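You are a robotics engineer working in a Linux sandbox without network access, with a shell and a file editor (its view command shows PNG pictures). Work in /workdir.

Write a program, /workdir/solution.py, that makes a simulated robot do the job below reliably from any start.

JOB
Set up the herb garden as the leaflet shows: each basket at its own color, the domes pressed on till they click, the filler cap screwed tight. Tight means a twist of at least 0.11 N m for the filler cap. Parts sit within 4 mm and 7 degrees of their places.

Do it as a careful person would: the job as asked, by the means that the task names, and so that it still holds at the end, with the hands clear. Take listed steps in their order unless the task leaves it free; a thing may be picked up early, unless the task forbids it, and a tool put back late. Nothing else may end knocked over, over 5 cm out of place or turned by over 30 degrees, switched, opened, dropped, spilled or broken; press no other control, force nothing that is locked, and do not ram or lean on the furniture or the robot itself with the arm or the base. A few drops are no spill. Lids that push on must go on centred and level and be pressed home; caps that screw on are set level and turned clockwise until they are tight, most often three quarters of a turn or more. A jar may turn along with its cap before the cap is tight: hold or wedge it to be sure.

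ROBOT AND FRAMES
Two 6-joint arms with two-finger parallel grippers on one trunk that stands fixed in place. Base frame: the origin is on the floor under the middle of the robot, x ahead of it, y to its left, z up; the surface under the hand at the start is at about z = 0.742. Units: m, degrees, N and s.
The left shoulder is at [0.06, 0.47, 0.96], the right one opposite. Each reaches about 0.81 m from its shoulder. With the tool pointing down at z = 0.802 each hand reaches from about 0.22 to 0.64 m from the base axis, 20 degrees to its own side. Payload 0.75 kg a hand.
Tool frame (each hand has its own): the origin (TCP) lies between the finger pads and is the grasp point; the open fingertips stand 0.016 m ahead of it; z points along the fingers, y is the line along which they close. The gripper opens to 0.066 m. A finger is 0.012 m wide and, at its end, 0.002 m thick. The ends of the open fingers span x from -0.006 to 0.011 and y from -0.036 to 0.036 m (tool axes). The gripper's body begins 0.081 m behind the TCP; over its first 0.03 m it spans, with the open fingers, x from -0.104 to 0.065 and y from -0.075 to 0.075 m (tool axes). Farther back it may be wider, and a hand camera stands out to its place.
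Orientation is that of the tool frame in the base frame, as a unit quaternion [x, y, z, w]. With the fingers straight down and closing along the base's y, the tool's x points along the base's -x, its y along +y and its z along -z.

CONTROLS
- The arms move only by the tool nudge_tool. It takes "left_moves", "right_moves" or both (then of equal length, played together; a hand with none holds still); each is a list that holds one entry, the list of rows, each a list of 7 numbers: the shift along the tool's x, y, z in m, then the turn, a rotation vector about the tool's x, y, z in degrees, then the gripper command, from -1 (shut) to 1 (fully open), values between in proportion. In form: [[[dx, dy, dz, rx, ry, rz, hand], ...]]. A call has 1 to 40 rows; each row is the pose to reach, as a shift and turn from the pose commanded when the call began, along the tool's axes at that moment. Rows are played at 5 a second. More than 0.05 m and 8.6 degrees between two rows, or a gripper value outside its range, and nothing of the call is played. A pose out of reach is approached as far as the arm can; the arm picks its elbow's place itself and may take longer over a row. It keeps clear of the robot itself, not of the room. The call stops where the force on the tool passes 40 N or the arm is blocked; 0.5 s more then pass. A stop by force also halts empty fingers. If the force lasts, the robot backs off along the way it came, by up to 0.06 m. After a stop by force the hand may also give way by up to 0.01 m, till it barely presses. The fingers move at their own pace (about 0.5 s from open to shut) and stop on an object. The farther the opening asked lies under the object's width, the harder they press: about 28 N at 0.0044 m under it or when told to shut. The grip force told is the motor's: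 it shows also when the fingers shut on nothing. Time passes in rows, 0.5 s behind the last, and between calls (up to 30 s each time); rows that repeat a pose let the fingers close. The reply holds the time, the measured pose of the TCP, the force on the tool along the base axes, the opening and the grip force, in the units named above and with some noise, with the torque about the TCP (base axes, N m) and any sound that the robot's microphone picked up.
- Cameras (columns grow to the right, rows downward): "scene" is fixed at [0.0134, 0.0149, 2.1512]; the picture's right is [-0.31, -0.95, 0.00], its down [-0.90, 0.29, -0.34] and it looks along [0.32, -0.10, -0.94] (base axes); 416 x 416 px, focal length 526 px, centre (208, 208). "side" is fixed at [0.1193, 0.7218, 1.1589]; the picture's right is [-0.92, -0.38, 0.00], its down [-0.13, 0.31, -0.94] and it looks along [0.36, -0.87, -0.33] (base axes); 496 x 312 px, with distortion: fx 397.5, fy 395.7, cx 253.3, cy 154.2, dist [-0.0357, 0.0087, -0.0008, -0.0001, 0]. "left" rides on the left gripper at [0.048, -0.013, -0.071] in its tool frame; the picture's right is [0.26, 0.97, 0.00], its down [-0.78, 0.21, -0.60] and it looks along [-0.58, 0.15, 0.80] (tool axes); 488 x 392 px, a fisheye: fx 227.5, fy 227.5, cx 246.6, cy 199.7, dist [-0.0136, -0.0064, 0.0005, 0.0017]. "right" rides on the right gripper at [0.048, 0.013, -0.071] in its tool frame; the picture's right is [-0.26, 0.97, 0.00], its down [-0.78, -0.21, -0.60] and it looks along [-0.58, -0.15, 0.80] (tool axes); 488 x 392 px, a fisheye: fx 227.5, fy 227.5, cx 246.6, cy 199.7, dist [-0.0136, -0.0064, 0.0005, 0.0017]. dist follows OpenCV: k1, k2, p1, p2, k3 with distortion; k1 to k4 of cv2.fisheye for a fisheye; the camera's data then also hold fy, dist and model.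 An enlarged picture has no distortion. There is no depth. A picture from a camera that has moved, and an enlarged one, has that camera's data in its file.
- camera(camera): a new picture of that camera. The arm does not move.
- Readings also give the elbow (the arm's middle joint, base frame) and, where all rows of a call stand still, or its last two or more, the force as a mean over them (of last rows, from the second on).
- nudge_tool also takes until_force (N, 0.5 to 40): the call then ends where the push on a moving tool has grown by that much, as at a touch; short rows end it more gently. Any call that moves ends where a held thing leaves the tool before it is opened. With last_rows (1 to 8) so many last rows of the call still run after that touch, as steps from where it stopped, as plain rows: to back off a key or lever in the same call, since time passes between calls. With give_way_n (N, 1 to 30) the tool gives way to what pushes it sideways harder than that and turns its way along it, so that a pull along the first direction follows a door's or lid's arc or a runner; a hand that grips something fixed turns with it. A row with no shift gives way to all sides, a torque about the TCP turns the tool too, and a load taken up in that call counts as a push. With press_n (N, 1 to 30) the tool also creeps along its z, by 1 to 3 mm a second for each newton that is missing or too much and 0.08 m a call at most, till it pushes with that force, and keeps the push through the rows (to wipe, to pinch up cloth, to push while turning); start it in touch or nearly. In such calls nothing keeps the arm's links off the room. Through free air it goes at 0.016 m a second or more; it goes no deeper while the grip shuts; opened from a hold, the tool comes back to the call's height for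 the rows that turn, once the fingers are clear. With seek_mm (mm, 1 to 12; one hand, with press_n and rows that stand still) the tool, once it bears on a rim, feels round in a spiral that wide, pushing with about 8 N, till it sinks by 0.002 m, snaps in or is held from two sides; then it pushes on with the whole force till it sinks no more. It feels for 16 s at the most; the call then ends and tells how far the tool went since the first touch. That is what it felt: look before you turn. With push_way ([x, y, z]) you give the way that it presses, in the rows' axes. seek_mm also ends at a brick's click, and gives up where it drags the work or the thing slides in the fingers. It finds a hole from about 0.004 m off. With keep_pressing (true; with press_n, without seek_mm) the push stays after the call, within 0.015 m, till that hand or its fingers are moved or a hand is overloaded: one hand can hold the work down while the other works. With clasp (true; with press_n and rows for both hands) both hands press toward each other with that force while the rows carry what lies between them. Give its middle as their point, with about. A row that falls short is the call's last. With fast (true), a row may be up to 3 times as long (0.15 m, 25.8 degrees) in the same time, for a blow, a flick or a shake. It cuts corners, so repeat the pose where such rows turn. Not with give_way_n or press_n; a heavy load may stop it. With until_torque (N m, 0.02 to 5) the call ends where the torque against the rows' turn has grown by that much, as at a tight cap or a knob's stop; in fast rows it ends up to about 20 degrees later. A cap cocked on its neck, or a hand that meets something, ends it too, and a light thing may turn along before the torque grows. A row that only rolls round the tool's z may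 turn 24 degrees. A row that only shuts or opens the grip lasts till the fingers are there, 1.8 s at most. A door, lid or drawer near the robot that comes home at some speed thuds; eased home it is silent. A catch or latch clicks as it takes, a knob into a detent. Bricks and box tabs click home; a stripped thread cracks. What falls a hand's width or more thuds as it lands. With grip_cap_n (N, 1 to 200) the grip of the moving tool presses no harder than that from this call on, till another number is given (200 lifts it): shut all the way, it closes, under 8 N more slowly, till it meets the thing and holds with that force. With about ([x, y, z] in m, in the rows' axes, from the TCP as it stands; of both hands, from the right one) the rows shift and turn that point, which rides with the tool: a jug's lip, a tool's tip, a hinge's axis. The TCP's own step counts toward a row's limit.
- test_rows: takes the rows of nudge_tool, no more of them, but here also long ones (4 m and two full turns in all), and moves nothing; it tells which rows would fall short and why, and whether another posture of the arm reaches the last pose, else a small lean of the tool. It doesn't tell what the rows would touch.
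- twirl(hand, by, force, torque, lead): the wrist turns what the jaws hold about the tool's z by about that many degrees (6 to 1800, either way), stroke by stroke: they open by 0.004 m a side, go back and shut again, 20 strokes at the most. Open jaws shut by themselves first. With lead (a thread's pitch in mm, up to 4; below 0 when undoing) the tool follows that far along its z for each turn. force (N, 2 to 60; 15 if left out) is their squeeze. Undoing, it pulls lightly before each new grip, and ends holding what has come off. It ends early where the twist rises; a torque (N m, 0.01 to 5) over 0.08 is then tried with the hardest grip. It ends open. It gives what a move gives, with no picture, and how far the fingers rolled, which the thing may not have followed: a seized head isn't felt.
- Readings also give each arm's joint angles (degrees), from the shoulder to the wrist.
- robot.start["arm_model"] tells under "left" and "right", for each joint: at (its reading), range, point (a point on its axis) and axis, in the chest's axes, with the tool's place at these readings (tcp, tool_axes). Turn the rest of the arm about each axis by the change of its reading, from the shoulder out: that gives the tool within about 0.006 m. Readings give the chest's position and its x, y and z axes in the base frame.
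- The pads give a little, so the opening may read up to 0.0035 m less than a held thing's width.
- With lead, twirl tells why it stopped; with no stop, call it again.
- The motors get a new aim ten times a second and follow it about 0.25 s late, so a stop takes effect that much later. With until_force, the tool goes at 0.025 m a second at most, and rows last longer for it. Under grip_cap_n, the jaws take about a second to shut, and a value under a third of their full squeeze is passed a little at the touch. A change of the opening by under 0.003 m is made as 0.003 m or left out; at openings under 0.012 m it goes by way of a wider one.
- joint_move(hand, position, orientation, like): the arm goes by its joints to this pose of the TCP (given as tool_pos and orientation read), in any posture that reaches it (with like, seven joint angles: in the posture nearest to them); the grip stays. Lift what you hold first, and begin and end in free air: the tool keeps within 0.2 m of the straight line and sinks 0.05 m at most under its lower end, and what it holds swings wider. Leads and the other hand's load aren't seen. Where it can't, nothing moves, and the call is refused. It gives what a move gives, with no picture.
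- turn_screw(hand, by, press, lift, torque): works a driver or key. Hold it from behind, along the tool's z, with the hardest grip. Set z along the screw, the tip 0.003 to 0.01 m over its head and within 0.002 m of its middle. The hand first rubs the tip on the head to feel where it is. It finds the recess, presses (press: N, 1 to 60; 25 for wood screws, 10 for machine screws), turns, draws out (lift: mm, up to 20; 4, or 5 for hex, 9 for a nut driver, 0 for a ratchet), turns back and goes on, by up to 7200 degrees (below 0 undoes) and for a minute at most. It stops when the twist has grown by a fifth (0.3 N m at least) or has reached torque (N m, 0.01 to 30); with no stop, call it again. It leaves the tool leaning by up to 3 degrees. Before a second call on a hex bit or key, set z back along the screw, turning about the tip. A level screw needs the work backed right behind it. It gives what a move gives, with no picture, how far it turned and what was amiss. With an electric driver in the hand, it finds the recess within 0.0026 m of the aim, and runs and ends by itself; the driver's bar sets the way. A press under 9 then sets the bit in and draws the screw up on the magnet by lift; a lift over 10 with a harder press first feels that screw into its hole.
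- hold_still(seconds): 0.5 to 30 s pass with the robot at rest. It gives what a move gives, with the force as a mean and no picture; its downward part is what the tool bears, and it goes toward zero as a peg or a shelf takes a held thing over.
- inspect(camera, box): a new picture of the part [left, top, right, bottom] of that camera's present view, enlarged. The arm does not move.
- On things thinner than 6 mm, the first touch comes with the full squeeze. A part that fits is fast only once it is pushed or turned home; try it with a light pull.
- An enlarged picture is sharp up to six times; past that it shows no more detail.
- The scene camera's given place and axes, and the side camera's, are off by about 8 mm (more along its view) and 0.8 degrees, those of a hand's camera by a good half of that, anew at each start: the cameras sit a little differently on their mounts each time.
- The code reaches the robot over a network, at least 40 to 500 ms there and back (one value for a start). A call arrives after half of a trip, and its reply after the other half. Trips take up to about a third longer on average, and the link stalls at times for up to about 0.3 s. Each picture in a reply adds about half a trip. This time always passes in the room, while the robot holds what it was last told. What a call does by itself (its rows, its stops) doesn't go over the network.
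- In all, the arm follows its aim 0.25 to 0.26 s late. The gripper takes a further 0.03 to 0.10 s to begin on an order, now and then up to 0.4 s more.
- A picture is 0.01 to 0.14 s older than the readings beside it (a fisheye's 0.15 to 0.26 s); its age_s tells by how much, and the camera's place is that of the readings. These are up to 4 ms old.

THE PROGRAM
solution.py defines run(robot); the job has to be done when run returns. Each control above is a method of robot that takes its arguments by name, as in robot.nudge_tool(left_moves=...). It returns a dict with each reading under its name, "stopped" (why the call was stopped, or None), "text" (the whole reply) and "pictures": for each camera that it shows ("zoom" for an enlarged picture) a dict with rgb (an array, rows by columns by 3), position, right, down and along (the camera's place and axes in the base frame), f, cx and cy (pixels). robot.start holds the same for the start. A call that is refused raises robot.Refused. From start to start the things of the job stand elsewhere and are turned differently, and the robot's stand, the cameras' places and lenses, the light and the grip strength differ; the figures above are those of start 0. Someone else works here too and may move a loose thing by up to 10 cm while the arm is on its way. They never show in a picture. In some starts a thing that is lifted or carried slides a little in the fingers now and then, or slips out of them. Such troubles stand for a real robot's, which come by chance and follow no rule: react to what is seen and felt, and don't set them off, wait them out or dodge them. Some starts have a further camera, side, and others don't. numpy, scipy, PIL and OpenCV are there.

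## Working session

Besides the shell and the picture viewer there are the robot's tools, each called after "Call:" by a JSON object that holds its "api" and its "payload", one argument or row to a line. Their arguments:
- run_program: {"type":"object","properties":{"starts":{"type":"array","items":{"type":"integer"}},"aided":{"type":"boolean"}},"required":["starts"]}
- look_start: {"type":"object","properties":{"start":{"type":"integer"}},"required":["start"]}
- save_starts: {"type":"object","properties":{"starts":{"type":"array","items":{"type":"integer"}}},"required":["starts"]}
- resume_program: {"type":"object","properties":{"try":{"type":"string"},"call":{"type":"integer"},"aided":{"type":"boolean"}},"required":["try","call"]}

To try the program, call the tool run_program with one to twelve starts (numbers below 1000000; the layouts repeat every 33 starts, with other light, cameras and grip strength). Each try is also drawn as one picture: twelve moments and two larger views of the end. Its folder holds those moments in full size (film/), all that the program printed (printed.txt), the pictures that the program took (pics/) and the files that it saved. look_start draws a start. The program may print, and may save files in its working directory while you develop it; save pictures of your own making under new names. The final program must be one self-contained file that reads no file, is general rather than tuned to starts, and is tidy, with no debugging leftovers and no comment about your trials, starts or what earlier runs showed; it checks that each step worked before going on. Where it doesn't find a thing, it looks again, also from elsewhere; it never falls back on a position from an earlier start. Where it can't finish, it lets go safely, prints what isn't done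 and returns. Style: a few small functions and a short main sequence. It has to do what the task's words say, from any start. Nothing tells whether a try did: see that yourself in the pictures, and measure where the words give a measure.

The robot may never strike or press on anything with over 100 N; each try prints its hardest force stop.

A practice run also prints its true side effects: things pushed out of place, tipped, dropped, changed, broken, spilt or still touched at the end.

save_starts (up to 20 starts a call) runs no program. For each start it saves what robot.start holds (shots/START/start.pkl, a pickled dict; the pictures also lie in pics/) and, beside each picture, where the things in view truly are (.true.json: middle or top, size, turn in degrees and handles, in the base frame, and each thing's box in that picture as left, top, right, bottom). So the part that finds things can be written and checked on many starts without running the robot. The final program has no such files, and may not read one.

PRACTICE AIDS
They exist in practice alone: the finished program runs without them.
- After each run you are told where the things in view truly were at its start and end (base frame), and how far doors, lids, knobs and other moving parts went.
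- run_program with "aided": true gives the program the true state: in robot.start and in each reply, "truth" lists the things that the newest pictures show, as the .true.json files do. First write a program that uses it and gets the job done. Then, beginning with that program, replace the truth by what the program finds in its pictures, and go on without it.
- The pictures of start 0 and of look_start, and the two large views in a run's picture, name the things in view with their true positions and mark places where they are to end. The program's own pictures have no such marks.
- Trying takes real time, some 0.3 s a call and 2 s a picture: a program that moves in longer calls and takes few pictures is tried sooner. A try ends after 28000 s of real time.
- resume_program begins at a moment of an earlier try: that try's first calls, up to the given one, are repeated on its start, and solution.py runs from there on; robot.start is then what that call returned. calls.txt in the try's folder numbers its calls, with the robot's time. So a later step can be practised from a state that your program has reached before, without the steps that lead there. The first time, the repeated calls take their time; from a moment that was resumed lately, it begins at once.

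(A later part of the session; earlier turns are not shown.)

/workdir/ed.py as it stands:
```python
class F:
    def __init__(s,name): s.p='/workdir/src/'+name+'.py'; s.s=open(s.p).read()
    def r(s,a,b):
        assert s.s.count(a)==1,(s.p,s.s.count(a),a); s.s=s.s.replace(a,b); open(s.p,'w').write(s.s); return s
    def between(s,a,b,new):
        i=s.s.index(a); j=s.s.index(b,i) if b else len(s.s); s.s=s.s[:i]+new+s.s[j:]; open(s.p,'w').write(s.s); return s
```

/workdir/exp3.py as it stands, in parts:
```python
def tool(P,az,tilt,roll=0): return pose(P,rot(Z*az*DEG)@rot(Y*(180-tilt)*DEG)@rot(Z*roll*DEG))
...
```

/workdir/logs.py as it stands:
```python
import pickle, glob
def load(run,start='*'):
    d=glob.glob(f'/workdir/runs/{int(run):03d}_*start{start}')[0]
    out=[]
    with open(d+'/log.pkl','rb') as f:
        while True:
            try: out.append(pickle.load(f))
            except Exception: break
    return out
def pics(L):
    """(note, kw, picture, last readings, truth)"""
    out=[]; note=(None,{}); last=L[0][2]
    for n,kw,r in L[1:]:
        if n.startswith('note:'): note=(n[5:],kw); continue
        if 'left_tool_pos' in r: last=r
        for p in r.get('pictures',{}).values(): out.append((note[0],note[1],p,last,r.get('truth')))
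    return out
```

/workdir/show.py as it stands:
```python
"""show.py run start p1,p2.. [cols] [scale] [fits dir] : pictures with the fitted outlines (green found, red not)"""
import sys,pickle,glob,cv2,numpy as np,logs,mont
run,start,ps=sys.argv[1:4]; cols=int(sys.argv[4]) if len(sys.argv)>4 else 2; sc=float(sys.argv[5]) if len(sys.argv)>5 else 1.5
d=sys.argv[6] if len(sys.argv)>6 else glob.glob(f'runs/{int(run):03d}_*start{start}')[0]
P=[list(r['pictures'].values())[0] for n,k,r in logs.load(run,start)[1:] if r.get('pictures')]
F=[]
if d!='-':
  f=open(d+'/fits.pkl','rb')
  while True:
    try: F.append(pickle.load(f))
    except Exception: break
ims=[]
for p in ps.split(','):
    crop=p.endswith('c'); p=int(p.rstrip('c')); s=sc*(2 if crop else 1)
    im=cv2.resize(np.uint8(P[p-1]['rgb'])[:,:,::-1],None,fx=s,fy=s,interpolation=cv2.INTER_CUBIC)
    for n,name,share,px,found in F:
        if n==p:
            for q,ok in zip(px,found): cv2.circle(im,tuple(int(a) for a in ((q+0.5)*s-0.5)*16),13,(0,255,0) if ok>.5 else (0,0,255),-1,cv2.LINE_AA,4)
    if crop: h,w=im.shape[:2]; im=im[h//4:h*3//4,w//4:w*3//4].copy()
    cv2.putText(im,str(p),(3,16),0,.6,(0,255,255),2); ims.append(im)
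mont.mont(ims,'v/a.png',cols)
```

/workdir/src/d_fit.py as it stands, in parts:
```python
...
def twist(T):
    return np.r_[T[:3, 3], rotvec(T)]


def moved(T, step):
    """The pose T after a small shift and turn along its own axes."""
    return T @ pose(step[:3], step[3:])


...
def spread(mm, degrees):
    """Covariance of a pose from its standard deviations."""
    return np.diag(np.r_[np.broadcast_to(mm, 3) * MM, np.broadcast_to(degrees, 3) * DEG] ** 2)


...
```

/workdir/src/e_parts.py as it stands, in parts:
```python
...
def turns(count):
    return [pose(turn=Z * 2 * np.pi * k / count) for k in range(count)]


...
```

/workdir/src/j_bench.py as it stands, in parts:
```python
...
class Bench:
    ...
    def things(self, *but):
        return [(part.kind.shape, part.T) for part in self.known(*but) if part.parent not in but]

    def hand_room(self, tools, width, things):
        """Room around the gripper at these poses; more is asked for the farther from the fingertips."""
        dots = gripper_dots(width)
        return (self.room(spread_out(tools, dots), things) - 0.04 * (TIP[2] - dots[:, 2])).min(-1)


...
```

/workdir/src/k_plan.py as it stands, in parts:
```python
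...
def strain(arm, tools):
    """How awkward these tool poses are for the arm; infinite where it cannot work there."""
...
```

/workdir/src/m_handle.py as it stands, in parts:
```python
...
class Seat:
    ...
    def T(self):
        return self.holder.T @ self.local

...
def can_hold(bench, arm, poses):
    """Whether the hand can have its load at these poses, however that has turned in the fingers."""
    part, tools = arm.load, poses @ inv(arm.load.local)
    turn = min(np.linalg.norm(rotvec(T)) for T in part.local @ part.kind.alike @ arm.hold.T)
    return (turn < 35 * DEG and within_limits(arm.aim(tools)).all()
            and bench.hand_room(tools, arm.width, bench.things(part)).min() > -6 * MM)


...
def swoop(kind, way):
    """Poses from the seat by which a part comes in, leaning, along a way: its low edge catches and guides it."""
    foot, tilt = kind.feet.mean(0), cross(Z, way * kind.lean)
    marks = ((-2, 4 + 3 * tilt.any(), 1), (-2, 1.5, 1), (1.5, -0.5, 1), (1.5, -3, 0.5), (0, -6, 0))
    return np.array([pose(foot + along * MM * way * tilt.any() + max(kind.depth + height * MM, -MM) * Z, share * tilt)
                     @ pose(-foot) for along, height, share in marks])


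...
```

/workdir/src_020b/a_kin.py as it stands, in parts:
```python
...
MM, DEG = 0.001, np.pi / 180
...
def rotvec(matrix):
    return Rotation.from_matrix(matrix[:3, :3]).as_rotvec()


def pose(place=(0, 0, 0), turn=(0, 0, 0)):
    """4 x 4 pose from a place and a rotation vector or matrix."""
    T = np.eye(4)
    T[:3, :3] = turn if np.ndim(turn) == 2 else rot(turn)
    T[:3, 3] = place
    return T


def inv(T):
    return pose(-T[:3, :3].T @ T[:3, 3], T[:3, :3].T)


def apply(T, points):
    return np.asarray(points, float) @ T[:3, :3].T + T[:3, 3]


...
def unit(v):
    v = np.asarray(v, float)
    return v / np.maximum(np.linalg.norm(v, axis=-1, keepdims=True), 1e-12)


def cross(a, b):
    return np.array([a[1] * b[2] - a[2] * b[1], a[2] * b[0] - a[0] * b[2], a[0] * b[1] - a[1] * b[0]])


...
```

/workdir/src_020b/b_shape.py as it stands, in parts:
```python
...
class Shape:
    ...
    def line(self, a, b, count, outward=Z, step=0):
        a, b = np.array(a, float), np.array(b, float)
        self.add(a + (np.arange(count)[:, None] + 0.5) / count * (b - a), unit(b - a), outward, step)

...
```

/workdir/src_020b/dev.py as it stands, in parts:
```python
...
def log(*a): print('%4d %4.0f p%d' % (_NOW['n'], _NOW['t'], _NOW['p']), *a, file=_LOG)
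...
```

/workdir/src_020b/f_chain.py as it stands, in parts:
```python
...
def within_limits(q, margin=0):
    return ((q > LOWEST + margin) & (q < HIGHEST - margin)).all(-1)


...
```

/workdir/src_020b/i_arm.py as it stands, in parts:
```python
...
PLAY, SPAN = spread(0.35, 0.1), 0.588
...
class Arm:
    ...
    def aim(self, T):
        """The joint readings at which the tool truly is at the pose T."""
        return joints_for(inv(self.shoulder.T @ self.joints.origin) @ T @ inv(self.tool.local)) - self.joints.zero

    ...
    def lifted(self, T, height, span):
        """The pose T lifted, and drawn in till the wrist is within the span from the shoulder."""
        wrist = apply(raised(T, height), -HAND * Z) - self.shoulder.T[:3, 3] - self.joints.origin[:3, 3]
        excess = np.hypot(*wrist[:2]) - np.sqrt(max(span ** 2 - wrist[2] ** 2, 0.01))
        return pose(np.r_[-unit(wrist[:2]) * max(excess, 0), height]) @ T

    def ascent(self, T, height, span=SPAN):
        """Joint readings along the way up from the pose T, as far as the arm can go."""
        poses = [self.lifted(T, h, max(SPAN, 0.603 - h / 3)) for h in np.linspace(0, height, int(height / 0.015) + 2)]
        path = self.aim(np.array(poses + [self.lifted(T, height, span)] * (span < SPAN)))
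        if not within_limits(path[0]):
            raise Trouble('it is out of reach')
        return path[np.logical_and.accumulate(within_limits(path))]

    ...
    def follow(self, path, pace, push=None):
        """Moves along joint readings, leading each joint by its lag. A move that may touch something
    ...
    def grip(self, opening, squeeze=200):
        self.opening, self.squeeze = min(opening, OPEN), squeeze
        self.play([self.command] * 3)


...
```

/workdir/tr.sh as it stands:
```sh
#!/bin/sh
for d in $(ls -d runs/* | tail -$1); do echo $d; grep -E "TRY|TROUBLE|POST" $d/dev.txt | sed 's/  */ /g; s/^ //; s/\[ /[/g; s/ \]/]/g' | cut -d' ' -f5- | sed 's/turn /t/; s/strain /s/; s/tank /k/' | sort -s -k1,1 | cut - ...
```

```bash
cd /workdir; ./tr.sh 3
```

```text
runs/026_start55
A no [1. 1.] [1.4 0.4] b 1.1 a 6.5 t0 s0.2 k0.1 [0.4 1.6 25.5 1. 0.2 0.8]
A IN [-1. 1.] [0.4 -0.2] b 1.1 a 1.1 t0 s0.2 k0.1 [-0.8 -1. 21. -0.1 0.4 0.]
A IN [-1. -1.] [-0.3 -1.3] b 0.7 a -1.5 t0 s1.3 k0.1 [0.2 -0.8 18.6 -0.2 0.1 0.]
A IN [1. 1.] [-0.1 -0.4] b 0.5 a -0.7 t0 s0.3 k0.1 [-0.2 -0.7 19.3 -0.1 -0.3 0.]
A IN [-1. 1.] [0.6 -0.5] b 0.6 a -0.0 t0 s0.3 k0.2 [-0.4 -1.3 20.1 -0.2 0.3 0.1]
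A IN [-1. -1.] [-0.2 -0.8] b 0.6 a 1.2 t0 s1.5 k0.0 [-0.6 -0.5 21.1 0.1 0.2 -0.]
A IN [1. 1.] [1. 0.4] b 1.3 a -0.2 t0 s0.3 k0.2 [0.9 -0. 19.7 -0. -0.1 0.2]
A IN [-1. 1.] [0.6 -0.3] b 0.5 a 0.5 t0 s0.4 k0.1 [-0.5 -0.9 20.4 0. 0.3 0.1]
A no [-1. -1.] [1.1 0.9] b 0.2 a 5.9 t0 s2.0 k0.1 [0.4 2. 25.4 0.6 0.4 0.3]
B IN [1. 1.] [1.4 0.4] b 1.4 a 0.1 t0 s0.2 k0.2 [1.5 -0.5 19.9 0.1 0. 0.1]
B IN [-1. 1.] [0.4 -0.2] b 0.8 a -0.3 t0 s0.2 k0.2 [-1.1 -2. 19.8 -0.2 -0. -0.]
B IN [-1. -1.] [-0.3 -1.3] b 0.3 a -1.0 t0 s1.4 k0.1 [0.7 -1.1 19.2 -0.3 -0. 0.1]
B IN [1. 1.] [-0.1 -0.4] b 1.1 a -0.5 t0 s0.3 k0.2 [-0.2 -1.1 19.5 0. 0. 0.2]
B IN [-1. 1.] [0.6 -0.5] b 0.8 a 0.7 t0 s0.3 k0.1 [1. -1.1 20.7 -0. 0.1 0.1]
B IN [-1. -1.] [-0.2 -0.8] b 1.0 a 0.1 t0 s1.5 k0.1 [0.8 -0.5 20. 0.1 0.1 -0.1]
B IN [1. 1.] [1. 0.4] b 0.8 a 0.8 t0 s0.3 k0.2 [0.3 -0.1 20.7 0.1 0. 0.5]
B IN [-1. 1.] [0.6 -0.3] b 0.1 a 0.1 t0 s0.4 k0.1 [0.7 -0.9 20.1 -0. 0.2 0.2]
B IN [-1. -1.] [1.1 0.9] b 0.9 a 0.6 t0 s2.1 k0.0 [-1.1 0.4 19.9 0.9 -0.6 -0.5]
D IN [1. 1.] [1.4 0.4] b 0.5 a 0.1 t0 s0.2 k0.0 [2.2 -0. 20.9 0.2 0.1 0.2]
D IN [-1. 1.] [0.4 -0.2] b 0.6 a 0.3 t0 s0.3 k0.2 [-0.5 -1.5 21.5 -0.2 0. -0.2]
D IN [-1. -1.] [-0.3 -1.3] b 0.9 a 0.2 t0 s2.3 k0.0 [0.3 -0.7 21.3 -0.2 0.3 -0.1]
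D IN [1. 1.] [-0.1 -0.4] b 0.5 a -1.2 t0 s0.3 k0.2 [0.7 -1.1 19.9 -0.2 -0.2 -0.1]
D IN [-1. 1.] [0.6 -0.5] b 0.8 a -0.8 t0 s0.3 k0.2 [-0.1 -1.4 20. 0.2 -0. -0.1]
D IN [-1. -1.] [-0.2 -0.8] b 0.4 a 0.1 t0 s2.4 k0.1 [-0.1 0.2 21.2 -0.1 0.3 -0.2]
D IN [1. 1.] [1. 0.4] b 1.2 a 1.7 t1 s0.3 k0.2 [0.6 0. 22.2 0.5 0.2 0.1]
D IN [-1. 1.] [0.6 -0.3] b 0.1 a 0.5 t0 s0.4 k0.3 [-0. -1.8 21.7 -0.3 0.1 0.2]
D IN [-1. -1.] [1.1 0.9] b 0.7 a 0.2 t0 s3.8 k0.4 [2.1 1.4 21.3 -0.2 0.2 0.5]
[-1.1 67.79 108.8 0.37 -0. 2.58]
runs/027_start58
B IN [-1. 1.] [0.7 0.4] b 0.8 a 0.5 t0 s3.2 k0.3 [0.6 -0.7 2.4 -0.5 0. 0.1]
B IN [-1. -1.] [0.9 0.] b 1.2 a -0.5 t0 s0.8 k0.1 [1.1 -1.7 1.4 0.3 0. -0.4]
B IN [1. -1.] [-0.9 -0.] b 1.7 a 0.1 t1 s0.5 k0.1 [0. -0.5 1.9 0.4 0.5 -0.5]
B IN [1. 1.] [0.3 0.2] b 0.3 a 0.6 t1 sinf k0.3 [0.7 -1.4 2.5 -0.8 0.2 -0.1]
B IN [-1. 1.] [-0.4 -1.2] b 1.1 a 2.2 t0 s2.3 k0.2 [-0.5 -0.7 4.1 0.4 -0.3 -0.5]
B IN [-1. -1.] [1.3 -0.] b 0.7 a -0.9 t0 s0.6 k0.3 [0.7 -0.7 1.1 0. 0.2 -0.5]
B IN [1. -1.] [0.3 -0.4] b 0.8 a -0.6 t0 s0.6 k0.3 [-0.2 -0.6 1.3 -0.1 0.3 -0.3]
B IN [1. 1.] [-0.5 0.4] b 1.1 a 0.3 t0 s9.8 k0.3 [0.7 -0. 2.3 -0.2 -0.1 -0.]
B no [-1. 1.] [0.6 -0.6] b 0.8 a 7.5 t0 s2.1 k0.3 [0.9 2.8 9.3 0.5 -0.5 0.6]
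B IN [-1. -1.] [-0.3 -0.4] b 0.9 a 0.3 t0 s0.6 k0.2 [0.9 -1.2 2.2 0.4 -0.2 0.2]
B IN [1. -1.] [-0.7 -0.5] b 0.7 a -0.6 t0 s0.7 k0.0 [1.5 -1. 1.3 0.3 -0.4 -0.3]
C no [-1. 1.] [0.7 0.4] b 1.1 a 7.8 t0 s4.7 k0.5 [3.1 1. 9.8 0.4 -0.1 -0.3]
C IN [-1. -1.] [0.9 0.] b 1.1 a -0.8 t0 s0.6 k0.1 [1.3 -0.6 1.1 -0. -0.2 -0.5]
C IN [1. -1.] [-0.9 -0.] b 0.9 a 0.2 t1 s0.7 k0.2 [-0.5 -1.2 2. -0.7 0.4 -0.5]
C IN [-1. 1.] [-0.4 -1.2] b 0.8 a -1.7 t1 s4.4 k0.1 [0.3 -1.2 0.3 -0.9 -0. -0.2]
C IN [-1. -1.] [1.3 -0.] b 0.3 a 0.2 t0 s0.5 k0.0 [0.4 -0.6 2.2 0.3 -0.1 -0.5]
C IN [1. -1.] [0.3 -0.4] b 1.1 a -0.1 t1 s0.5 k0.1 [0.5 -1.4 1.8 -0.4 -0.4 0.4]
C no [-1. 1.] [0.6 -0.6] b 0.9 a 8.2 t0 s4.5 k0.3 [3.2 2.7 10. 0.6 -0.6 -0.]
C IN [-1. -1.] [-0.3 -0.4] b 0.9 a -0.9 t0 s0.7 k0.4 [0.7 -1.4 0.9 0.5 -0.6 0.2]
C IN [1. -1.] [-0.7 -0.5] b 0.4 a 0.9 t0 s0.7 k0.1 [0.8 -1. 2.9 0.3 0. -0.3]
D no [-1. 1.] [0.7 0.4] b 1.1 a 7.7 t0 s4.1 k0.1 [-1.2 4.6 10.5 0.9 -0.4 0.3]
D IN [-1. -1.] [0.9 0.] b 0.1 a 0.7 t0 s0.5 k0.1 [0.4 -0.5 3.6 0.3 -0.2 -0.4]
D IN [1. -1.] [-0.9 -0.] b 0.9 a 1.3 t0 s0.6 k0.2 [-0.5 -0.6 4.2 -0.3 0.4 0.1]
D no [-1. 1.] [-0.4 -1.2] b 0.8 a 7.0 t0 s3.6 k0.1 [-0.5 -0.1 9.8 0.5 -0.7 0.5]
D IN [-1. -1.] [1.3 -0.] b 2.5 a -0.3 t0 s0.7 k0.2 [1.2 -0.7 2.6 0. -0.1 -0.3]
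D no [1. -1.] [0.3 -0.4] b 1.2 a 6.3 t0 s0.6 k0.0 [1.5 3.9 9.2 0.9 -0.4 -0.2]
D no [-1. 1.] [0.6 -0.6] b 0.5 a 6.5 t0 s4.4 k0.2 [1.5 2.7 9.3 0.3 -0.5 0.8]
D IN [-1. -1.] [-0.3 -0.4] b 0.5 a 0.5 t0 s0.7 k0.3 [0.8 -0.9 3.3 0.4 -0.3 -0.4]
D IN [1. -1.] [-0.7 -0.5] b 1.1 a 0.2 t0 s0.7 k0.1 [0.7 -1.8 3.1 0.2 -0.2 -0.3]
runs/028_start59
A IN [1. 1.] [-0. -0.3] b 0.9 a 0.7 t0 s1.2 k0.1 [0.3 1.5 30.6 -0.6 0.3 -0.5]
A no [-1. 1.] [0.1 0.1] b 0.6 a 4.7 t0 s1.2 k0.1 [-0.2 1.5 34.7 0.6 0.2 -0.2]
A no [-1. -1.] [0.4 0.3] b 0.3 a 3.2 t1 s1.4 k0.0 [-0.8 0. 33.1 -0.1 -0.5 0.3]
A IN [1. -1.] [0.4 -0.2] b 0.5 a 0.7 t0 s1.5 k0.1 [0.2 0.3 30.7 0.2 -0. 0.5]
A IN [1. 1.] [-0.1 -0.3] b 1.0 a -0.3 t0 s1.2 k0.2 [0.3 0.7 29.7 -0. -0. 0.1]
A no [-1. 1.] [-0.2 0.2] b 0.5 a 4.9 t0 s1.2 k0.0 [-0.2 2.4 34.9 -0.2 0.2 -0.2]
A IN [-1. -1.] [0.3 -0.2] b 1.3 a -1.5 t1 s1.4 k0.2 [-0.5 -0.2 28.6 1. 0.1 -0.]
A IN [1. -1.] [0. -0.1] b 0.9 a 0.6 t0 s1.5 k0.1 [0.2 0.9 30.6 -0.1 0.1 0.3]
A IN [1. 1.] [0.2 -1.] b 0.4 a -0.4 t1 s1.2 k0.0 [-0.1 0.6 29.6 -0.1 -0.3 0.]
A no [-1. 1.] [-0.6 -0.1] b 0.4 a 4.6 t0 s1.2 k0.1 [-1.3 1.6 34.7 1. 0. 0.3]
A IN [-1. -1.] [0.3 -0.5] b 1.2 a 2.6 t1 s1.4 k0.1 [-0.1 -0. 32.6 1.3 0.3 -0.3]
A no [1. -1.] [0.5 -1.4] b 1.3 a 4.0 t0 s1.5 k0.2 [0.1 0.5 34. 0.3 -0.1 0.4]
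B IN [1. 1.] [-0. -0.3] b 1.0 a 0.4 t0 s1.2 k0.1 [0.4 1.3 30.4 -0.2 0.4 -0.1]
B IN [-1. 1.] [0.1 0.1] b 0.5 a 2.6 t1 s1.2 k0.0 [0. 1.8 32.6 -0.4 0.4 0.]
B IN [-1. -1.] [0.4 0.3] b 1.1 a -0.6 t1 s1.5 k0.2 [-0.7 0.1 29.3 0.7 -0.4 0.1]
B IN [1. -1.] [0.4 -0.2] b 1.1 a -1.6 t1 s1.5 k0.2 [-0.7 -0.2 28.3 0.7 -0.3 -0.1]
B IN [1. 1.] [-0.1 -0.3] b 0.6 a -0.0 t1 s1.2 k0.1 [0.1 1.2 30. -0.2 -0. 0.1]
B no [-1. 1.] [-0.2 0.2] b 0.5 a 4.3 t1 s1.2 k0.2 [0.1 1.3 34.2 -0.4 0.4 -0.1]
B IN [-1. -1.] [0.3 -0.2] b 0.7 a 0.1 t2 s1.4 k0.1 [-0.7 -0.7 30.1 0.8 0.1 -2.2]
B IN [1. -1.] [0. -0.1] b 0.6 a -1.4 t0 s1.5 k0.1 [-0.7 0.5 28.6 0.4 -0.1 0.2]
B IN [1. 1.] [0.2 -1.] b 0.6 a 2.2 t0 s1.2 k0.1 [0.4 0.7 32.2 0. 0.2 -0.3]
B no [-1. 1.] [-0.6 -0.1] b 0.4 a 2.8 t1 s1.2 k0.2 [-0.4 1.8 32.8 -0.3 -0.2 0.3]
B no [-1. -1.] [0.3 -0.5] b 0.8 a 5.1 t1 s1.4 k0.0 [-2.7 0.1 35. 1.2 0.4 0.1]
B IN [1. -1.] [0.5 -1.4] b 0.9 a 1.6 t1 s1.5 k0.2 [0.4 -0.4 31.6 1. 0.2 -0.1]
D IN [1. 1.] [-0. -0.3] b 0.6 a 0.6 t0 s1.3 k0.1 [0.2 0.4 31.6 0.2 0.2 -0.3]
D no [-1. 1.] [0.1 0.1] b 0.8 a 4.2 t2 s1.2 k0.3 [0.3 0.6 35.1 -0.7 -0.7 -1.8]
D IN [-1. -1.] [0.4 0.3] b 0.5 a 0.7 t2 s1.4 k0.1 [0.6 -0.7 31.7 0.6 -0.1 -2.]
D IN [1. -1.] [0.4 -0.2] b 0.5 a -0.7 t1 s1.6 k0.1 [-0.4 0.7 30.3 0.1 -0.2 0.6]
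D IN [1. 1.] [-0.1 -0.3] b 1.0 a 0.1 t0 s1.3 k0.0 [0. 0.7 31.2 0.1 -0.1 0.2]
D IN [-1. 1.] [-0.2 0.2] b 1.5 a 1.8 t1 s1.2 k0.0 [-0. 2. 32.8 -0.6 0.1 -0.]
D no [-1. -1.] [0.3 -0.2] b 0.8 a 4.0 t1 s1.5 k0.1 [-3.4 -0.8 35. 1.7 0.5 -0.1]
D IN [1. -1.] [0. -0.1] b 1.4 a -1.7 t1 s1.6 k0.1 [-0.4 -0.2 29.2 0.7 -0.4 0.1]
D no [1. 1.] [0.2 -1.] b 1.0 a 4.1 t1 s1.3 k0.3 [2.5 2.7 34.9 -0.2 -1. 0.2]
D IN [-1. 1.] [-0.6 -0.1] b 0.6 a 2.0 t0 s1.2 k0.2 [-0.5 1.6 33. 0. 0.1 0.2]
D IN [-1. -1.] [0.3 -0.5] b 0.2 a 0.4 t2 s1.4 k0.2 [-0.7 0.1 31.3 0.6 -0.4 -1.3]
D no [1. -1.] [0.5 -1.4] b 0.8 a 4.2 t0 s1.6 k1.0 [2. -0.2 34.8 0.3 -0.7 -0.6]
```

```bash
cd /workdir && n=$(grep -n "TEXT" runs/021_start59/dev.txt | grep -v snap | head -1 | cut -d: -f1); sed -n "$((n-70)),$((n+8))p" runs/021_start59/dev.txt | grep -vE "fit \w+ (dome|sponge|.* basket|filler|deck|tank)" | sed 's/  */ /g' | cut -c1-170; grep -n "def within_limits" -B3 -A4 src/a_kin.py
```

```text
 934 1506 p424 fit left lamp 0.93 165 m 2.03 [-0. 0.1 0.2 -0.1 -0. 0. ]
 934 1506 p424 LOWER -0 beside 2.8 above 4.2 [-2.5 0.5 3.6 0.7 0.6 -0.1] (2,)
 935 1509 p424 line right miss [-0.01 2.49 3.8 ] [ 0.61 -0.37 0.03] F [-2.4, -1.9, 2.1] w 30.2 3
 936 1509 p425 fit right lamp 0.94 140 m 2.14 [-0. -0. -0.1 0.1 -0.1 -0. ]
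 937 1509 p426 fit left post 0.93 41 m 1.49 [ 0.1 -0. 0.1 0.1 -0.2 0. ]
 937 1509 p426 fit left lamp 0.91 165 m 2.03 [-0. 0.1 0.2 -0.1 0. 0.1]
 937 1509 p426 LOWER -0 beside 2.9 above 3.9 [-2.5 0.6 3.4 0.6 0.7 -0. ] (3,)
 938 1512 p426 line right miss [-1.24 2.91 1.68] [ 0.4 -0.08 0.1 ] F [-1.0, -0.9, 6.3] w 30.2 5
 939 1512 p427 fit right lamp 0.93 142 m 2.13 [-0. 0.2 -0.4 1. 0.2 0. ]
 940 1512 p428 fit left post 0.97 40 m 1.47 [ 0.6 -0.9 -2.1 1.1 1.3 0.6]
 940 1512 p428 fit left lamp 0.90 164 m 2.03 [-0.1 -0. 0.1 0. -0.1 0.1]
 940 1512 p428 LOWER -0 beside 3.2 above 2.4 [-2.9 1.1 1.7 0.8 1.3 -0.4] (5,)
 941 1516 p428 line right miss [-1.5 2.9 1.32] [ 0.45 0.23 -0.43] F [-6.8, -7.2, 7.6] w 30.2 8
 942 1516 p429 fit right lamp 0.92 147 m 2.13 [-0.1 0.4 -0.4 1.9 0.5 0.1]
 943 1516 p430 fit left post 0.94 41 m 1.49 [ 0.5 -0.7 -2. 1.1 0.7 0. ]
 943 1516 p430 fit left lamp 0.89 161 m 2.01 [ 0.1 0.2 0.3 -0. 0.1 0.1]
 943 1516 p430 LOWER 0 beside 3.3 above 2.3 [-2.6 0.7 1.2 1.1 2.3 -0.3] (8,)
 944 1519 p430 line right miss [-1.48 2.58 0.59] [ 0.74 0.02 -0.77] F [-4.9, -5.6, 10.7] w 30.5 12
 945 1519 p431 fit right lamp 0.90 165 m 2.09 [-0.2 0.6 -0.6 2.7 1.2 -0. ]
 946 1519 p432 fit left post 0.83 43 m 1.42 [-0. -0.8 0.1 0. -1.2 0.1]
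 946 1519 p432 fit left lamp 0.87 157 m 1.98 [ 0.1 -0. 0.3 0.1 0.2 0.2]
 946 1519 p432 LOWER 0 beside 3.1 above 2.7 [-2.5 0.3 -0. 3. 3.1 -0.8] (12,)
 946 1519 p432 TROUBLE it does not go down
 949 1525 p432 TEXT stops so far: 1, the hardest at 40 N
 949 1525 p432 TEXT stopped in row 7 (right hand): the force on the tool passed its limit at 40 N (the readings are from after the stop); the commanded pose is now the me
 949 1525 p432 TROUBLE stopped in row 7 (right hand): the force on the tool passed its limit at 40 N (the readings are from after the stop); the commanded pose is now the
 950 1527 p432 TEXT stops so far: 1, the hardest at 40 N
 951 1528 p432 TEXT stops so far: 1, the hardest at 40 N
 952 1530 p432 TEXT stops so far: 1, the hardest at 40 N
 953 1531 p432 TEXT stops so far: 1, the hardest at 40 N
 954 1535 p432 TEXT stops so far: 1, the hardest at 40 N
 954 1535 p432 travel right [ 0.58 -0.32 0.78] miss [-0.2 -0.01 -1.01] q [19. 48. 69. -6. 59. -6.]
```

```bash
cd /workdir && grep -n "def within_limits" -B3 -A4 src/*.py | cut -d- -f3-; cat > t.py <<'E'
from mock import *
import logs
f=open('runs/021_start59/log.pkl','rb'); L=[]
for i in range(952):
    x=pickle.load(f)
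    if i>=944 and not x[2].get('pictures'): L.append(x)
np.set_printoptions(precision=3,suppress=True,linewidth=200)
for n,k,r in L:
    print(n,r['t'],r['right_tool_pos'],r['right_joint angles'],r['right_wrist_force'],'L',r['left_tool_pos'])
    if r['stopped']: print(np.array(k['right_moves'][0])[:10]); print(r['text'][-700:])
E
python3 t.py; grep -n "LIMITS" src/*.py | head -3
```

```text
                     np.arccos(R[..., 0, 2].clip(-1, 1)), np.arctan2(R[..., 0, 1], -R[..., 0, 0])], -1)


src/f_chain.py:46:def within_limits(q, margin=0):
    return ((q > LOWEST + margin) & (q < HIGHEST - margin)).all(-1)


def weight(frames):
nudge_tool 1519.0 [0.4717, -0.0551, 0.9226] [49.0, 53.0, 0.0, 32.1, -11.2, 92.2, 34.9] [-4.9, -5.6, 10.7] L [0.53, 0.2472, 1.0419]
nudge_tool 1522.5 [0.4717, -0.0553, 0.9223] [49.0, 53.1, 0.0, 32.1, -11.2, 92.3, 35.0] [-5.6, -5.0, 11.8] L [0.5299, 0.2466, 1.074]
joint_move 1523.3 [0.4716, -0.0553, 0.9223] [49.0, 53.1, 0.0, 32.1, -11.2, 92.3, 35.0] [-4.7, -5.2, 12.0] L [0.5291, 0.2466, 1.08]
nudge_tool 1525.3 [0.4655, -0.0596, 0.9327] [49.1, 51.2, 0.0, 33.6, -10.9, 93.4, 35.7] [-5.1, -7.7, -2.0] L [0.5291, 0.2471, 1.0804]
[[-0.002  0.    -0.006 -0.459 -0.643  0.395 -1.   ]
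 [-0.005  0.    -0.017 -1.386 -1.923  1.183 -1.   ]
 [-0.007 -0.003 -0.034 -1.692 -2.327  1.613 -1.   ]
 [-0.008 -0.006 -0.051 -2.699 -3.439  2.107 -1.   ]
 [-0.001 -0.014 -0.064 -2.637 -3.425  2.051 -1.   ]
 [ 0.006 -0.022 -0.077 -2.585 -3.397  1.98  -1.   ]
 [ 0.009 -0.026 -0.086 -2.341 -3.246  1.823 -1.   ]
 [ 0.01  -0.029 -0.091 -2.34  -3.24   1.854 -1.   ]
 [ 0.01  -0.029 -0.091 -2.34  -3.24   1.854 -1.   ]]
.207]
right_tool_pos: [0.4655, -0.0596, 0.9327]
right_orientation: [-0.108, 0.989, -0.06, 0.076]
right_wrist_force: [-5.1, -7.7, -2.0]
right_torque: [0.07, 0.07, -0.05]
right_grip_width: 0.0305
right_grasp_force: 27.3
right_joint angles: [49.1, 51.2, 0.0, 33.6, -10.9, 93.4, 35.7]
right_elbow: [0.2381, -0.2651, 1.1023]
right joints allow a turn about the tool's z of: [140.0, -210.0]
chest position: [-0.0001, 0.0002, 0.96]
chest axes: [[1.0, 0.0, -0.0001], [0.0, 1.0, -0.0001], [0.0001, 0.0001, 1.0]]
stops so far: 1, the hardest at 40 N
stopped in row 7 (right hand): the force on the tool passed its limit at 40 N (the readings are from after the stop); the commanded pose is now the measured one
nudge_tool 1527.1 [0.4662, -0.0594, 0.9324] [49.0, 51.4, 0.0, 33.3, -10.9, 93.5, 35.7] [-4.7, -8.7, -1.6] L [0.5267, 0.2465, 1.1127]
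joint_move 1528.0 [0.4663, -0.0594, 0.9324] [49.0, 51.4, 0.0, 33.3, -10.9, 93.5, 35.6] [-5.3, -7.3, -2.2] L [0.5266, 0.2472, 1.1203]
```

```bash
cd /workdir && python3 - <<'E'
from ed import F
f=F('i_arm')
f.between("    def ascent(self","        path = self.aim(np.array(poses + [self.lifted",'''    def ascent(self, T, height, span=SPAN, plumb=0):
        """Joint readings along the way up from the pose T, as far as the arm can go. An outstretched arm draws in,
        but not before the height plumb."""
        poses = [self.lifted(T, h, np.clip(FULL_SPAN - (h - plumb) / 3, SPAN, FULL_SPAN))
                 for h in np.linspace(0, height, int(height / 0.015) + 2)]
''')
f.r("PLAY, SPAN = spread(0.35, 0.1), 0.588","PLAY, SPAN, FULL_SPAN = spread(0.35, 0.1), 0.588, 0.603")
f.between("    def line(self","    def grip(",'''    def line(self, goal, push=None):
        step = twist(inv(self.tool.T) @ goal)
        count = int(max(np.linalg.norm(step[:3]) / 0.012, np.linalg.norm(step[3:]) / 0.1)) + 1
        self.follow(self.aim(np.array([moved(self.tool.T, step * (k + 1) / count) for k in range(count)])), 0.5, push)

    def rise(self, height, plumb=0):
        self.follow(self.ascent(self.tool.T, plumb + height, plumb=plumb)[1:], 0.5, push=0)

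''')
f.r("        self.follow(self.ascent(self.tool.T, plumb + height, plumb=plumb)[1:], 0.5, push=0)\n","        path = self.ascent(self.tool.T, plumb + height, plumb=plumb)\n        self.follow(path[len(path) > 1:], 0.5, push=0)\n")
f=F('m_handle')
f.r("arm.rise(0.03 + (arm.load.kind.depth if arm.load else 0))","arm.rise(0.03, plumb=arm.load.kind.depth if arm.load else 0)")
f.between("def can_hold","def lower",'''def can_hold(bench, arm, poses, spare=0):
    """Whether the hand can have its load at these poses, however that has turned in the fingers, with so many
    degrees and mm to spare."""
    part, tools = arm.load, poses @ inv(arm.load.local)
    turn = min(np.linalg.norm(rotvec(T)) for T in part.local @ part.kind.alike @ arm.hold.T)
    return (turn < 35 * DEG and within_limits(arm.aim(tools), spare * DEG).all()
            and bench.hand_room(tools, arm.width, bench.things(part)).min() > (spare - 6) * MM)


''')
f.r("    arm.line(*poses @ inv(arm.load.local), push=push)\n","    for T in poses @ inv(arm.load.local):\n        arm.line(T, push)\n")
f.between("def swoop","        poses = pose(0.2",'''def swoop(kind, way):
    """Poses from the seat by which a part comes in, leaning, along a way: its low edge catches and guides it."""
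    foot, tilt = kind.feet.mean(0), cross(Z, way * kind.lean)
    marks = ((-2.5, 8, 1), (-2.5, 1.2, 1), (3, 0, 1), (3, -3, 0.5)) if tilt.any() else ((0, 4, 0),)
    return np.array([pose(foot + along * MM * way + max(kind.depth + height * MM, -MM) * Z, share * tilt) @ pose(-foot)
                     for along, height, share in marks + ((0, -6, 0),)])


def ways_in(bench, arm, seat):
    """The swoops that the arm can make, the easy ones first, and the way straight down, over and over."""
    kind = arm.load.kind
    out = unit(apply(inv(seat.T), arm.foot[:3, 3]) * (-1, -1, 0))
    swoops = [swoop(kind, apply(T, out if kind.round else -np.sign(out))) for T in turns(4)]
    swoops.sort(key=lambda poses: np.floor(strain(arm, seat.T @ poses @ inv(arm.load.local)).max() / 3))
    while True:
        yield from (poses for poses in swoops if can_hold(bench, arm, seat.T @ poses, 2))
        yield swoop(kind, 0 * X)


def enter(bench, arm, seat):
    """Lines the part up just over its seat and tries whether it goes in: from each side, in the end also round about."""
    kind = arm.load.kind
    for k, poses in zip(range(14), ways_in(bench, arm, seat)):
''')
F('e_parts').r("feet=((-20, 0, 0), (20, 0, 0)), rests","feet=((-20, 0, 0), (20, 0, 0)), lean=(4, 5), rests")
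f=F('dev')
f.r("lambda r, arm, *T, **k: log('   line', arm.name, 'miss', (arm.tool.T - T[-1])[:3, 3] / MM, rotvec(arm.tool.T @ inv(T[-1]))","lambda r, arm, T, *a, **k: log('   line', arm.name, 'miss', (arm.tool.T - T)[:3, 3] / MM, rotvec(arm.tool.T @ inv(T))")
f.r("k.get('push')))\n_wrap(globals(), 'travel'","k.get('push', a)))\n_wrap(globals(), 'travel'")
E
grep -n "cycle" src/*.py; grep -E "post" runs/021_start61/dev.txt | awk '$1<600' | sed 's/  */ /g' | cut -c1-130 | head -20; grep -B3 -A2 "TROUBLE no grip" runs/021_start61/dev.txt | cut -c1-120
```

```text
src/a_kin.py:3:from itertools import cycle, islice, product
 14 14 p8 fit scene post 0.86 48 m 0.96 [ -8.4 -13.8 9.2 -0.2 -2. -0.1]
 554 996 p206 STEP post
 570 1013 p218 fit right post 0.43 100 m 0.58 [ 0.9 1.4 -6.4 -0.8 -4.3 1. ]
 572 1017 p219 fit right post 0.38 84 m 0.39 [-0.6 0.4 -1.7 1.5 0.2 -1.3]
 574 1021 p220 fit right post 0.39 104 m 0.31 [-0.2 1.4 2.1 5.1 -1.7 0.8]
 554  996 p206    fit right dome 0.95 78 m 1.12 [ 0.2 -0.1  0.   0.2  0.1  0. ]
 554  996 p206 PLACED dome [-0.2 -0.2 -0.2  0.8  0.3  0.3]
 554  996 p206 STEP post
 554  996 p206 TROUBLE no grip reaches both the part and its place
 557 1006 p206    travel right [ 0.21 -0.58  1.08] miss [-0.28 -0.31  2.19] q [-33. -33. 116.  -6.  97.   3.]
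 559 1006 p208    fit scene tank 0.98 91 m 1.50 [ 0.8  0.  -0.7  0.2  0.1  0.1]
```

```bash
cd /workdir && sed -i 's/from itertools import cycle, islice/from itertools import islice/' src/a_kin.py; grep -E "post|travel|TROUBLE" runs/021_start61/dev.txt | awk '$1>=554 && $1<625' | sed 's/  */ /g' | cut -c1-110 | head -40; grep -E "table|ARM" runs/021_start61/dev.txt | head -3 | cut -c1-150;  python3 shw.py 3 1.2 21:61:1,8,209
```

```text
 554 996 p206 STEP post
 554 996 p206 TROUBLE no grip reaches both the part and its place
 557 1006 p206 travel right [ 0.21 -0.58 1.08] miss [-0.28 -0.31 2.19] q [-33. -33. 116. -6. 97. 3.]
 569 1013 p217 travel right [ 0.44 -0.16 0.92] miss [-0.96 1.39 0.61] q [ 32. 18. 101. 33. 43. -70.]
 570 1013 p218 fit right post 0.43 100 m 0.58 [ 0.9 1.4 -6.4 -0.8 -4.3 1. ]
 571 1017 p218 travel right [ 0.41 -0.14 0.92] miss [ 0.85 -1.42 -3.71] q [ 46. 12. 112. -7. 22. 4.]
 572 1017 p219 fit right post 0.38 84 m 0.39 [-0.6 0.4 -1.7 1.5 0.2 -1.3]
 573 1021 p219 travel right [ 0.39 -0.1 0.92] miss [ 0.27 -0.11 2.98] q [ 60. 18. 100. -45. 44. 77.]
 574 1021 p220 fit right post 0.39 104 m 0.31 [-0.2 1.4 2.1 5.1 -1.7 0.8]
 575 1027 p220 travel right [ 0.29 -0.58 0.99] miss [ 0.14 -0.22 0.22] q [-22. -11. 117. -6. 84. 4.]
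 577 1030 p221 travel right [ 0.53 -0.55 0.99] miss [-1.83 -0.37 5.42] q [ -7. 32. 57. -6. 101. 3.]
 579 1034 p222 travel right [ 0.5 -0.29 0.99] miss [-0.03 1.46 0.09] q [ 24. 33. 56. -5. 101. 3.]
 581 1037 p223 travel right [ 0.38 -0.12 0.99] miss [ 0.5 -0.12 -4.55] q [ 49. 34. 56. -6. 101. 3.]
 583 1040 p224 travel right [ 0.24 -0.15 0.99] miss [ 0.94 0.01 -0.53] q [63. 9. 93. -6. 88. 3.]
 585 1045 p225 travel right [ 0.26 -0.35 0.99] miss [-0.36 1.44 0.62] q [ 34. -16. 121. -5. 84. 4.]
 587 1049 p226 travel right [ 0.21 -0.58 1.08] miss [-0.37 -0.99 0.02] q [-33. -33. 116. -6. 97. 2.]
 588 1051 p226 travel left [0.29 0.58 0.99] miss [-0.45 -0.03 0.69] q [ 24. -10. 115. -1. 86. -1.]
 590 1055 p227 travel left [0.53 0.55 0.99] miss [-0.57 0.12 7.17] q [ 9. 32. 57. -1. 102. -1.]
 592 1059 p228 travel left [0.5 0.29 0.99] miss [ 1.17 -1.01 -3.43] q [-22. 33. 56. -1. 103. -0.]
 594 1063 p229 travel left [0.38 0.12 0.99] miss [ 0.91 -0.24 -2.57] q [-47. 33. 57. -0. 102. 0.]
 596 1066 p230 travel left [0.24 0.15 0.99] miss [ 0.05 0.17 -1.41] q [-60. 9. 93. -0. 89. 0.]
 598 1070 p231 travel left [0.26 0.35 0.99] miss [ 0.25 -0.48 -0.29] q [-31. -15. 121. -0. 86. -0.]
 600 1074 p232 travel left [0.21 0.58 1.08] miss [-0.06 -1.19 -0.01] q [ 35. -32. 116. -1. 98. 0.]
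 601 1078 p232 travel right [ 0.3 -0.62 0.9 ] miss [ 0.5 -1.66 -0.31] q [-41. 6. 118. 11. 75. 38.]
 602 1078 p233 fit right post 0.96 96 m 1.33 [-2.5 -0.1 -3.4 0. -2.9 -0.1]
 602 1078 p233 FOUND post table [ 0.44 -0.49 0.75] [-0. 1. 0.]
 602 1078 p233 PLAN post [ 0.44 -0.49] right tilt 30 width 0.022 stop None
 603 1085 p233 travel right [ 0.42 -0.5 0.81] miss [0.63 0.47 0.79] q [-13. 12. 135. 59. 21. -99.]
 604 1085 p234 fit right post 0.93 85 m 1.33 [-0.5 0. 3.1 -0.1 -0.3 -0.1]
 607 1089 p235 fit right post 0.88 110 m 1.41 [-0.9 0.1 -1. 0.2 -0.1 -0. ]
 609 1091 p236 fit right post 0.90 109 m 1.50 [-0.5 -0.4 -0.3 0.1 0.3 -0. ]
 611 1092 p237 fit right post 0.93 108 m 1.53 [-0.1 -0.3 -0.2 0.1 0.2 0. ]
 613 1094 p238 fit right post 0.93 108 m 1.54 [ 0. -0.2 -0.1 0.1 0.2 -0. ]
 616 1098 p239 fit right post 0.93 95 m 1.48 [-1.6 0.1 -0.6 0.7 0.1 -1.1]
 617 1105 p239 travel right [ 0.44 -0.1 0.94] miss [-1.78 -0.21 -1.65] q [ 55. 18. 112. -108. 25. -58.]
 618 1105 p240 fit right post 0.93 92 m 1.52 [-0.4 1.7 0.1 0.6 0.4 -0. ]
 619 1112 p240 travel left [0.51 0.21 0.93] miss [ 1.69 3.27 -0.45] q [-10. 37. 81. -63. 77. 114.]
 621 1112 p242 fit right post 0.95 92 m 1.53 [-0. 0.1 0.1 -0. -0. -0.2]
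 622 1112 p243 fit left post 0.85 54 m 1.40 [-1. 0.1 -1. 0.9 1.5 3. ]
 624 1117 p244 fit right post 0.91 88 m 1.52 [ 0.5 0.5 1. 0.5 -1. -2.6]
  35   75 p18 ARM left [-0.3  -0.08  0.08  0.53 -1.55  0.35] [0.14 0.17 0.23 0.08 0.18 0.18] [ 0.09  1.07 -0.12  0.04  0.15 -0.  ]
  35   75 p18 ARM right [-2.08  0.16 -0.25  5.62  0.22 -2.99] [0.16 0.21 0.25 0.09 0.17 0.19] [-0.4  -2.04  0.25  0.02  0.01 -0.  ]
  35   75 p18 table [ -0.    -0.   740.9   -0.01  -0.12  -0.  ] missing []
```

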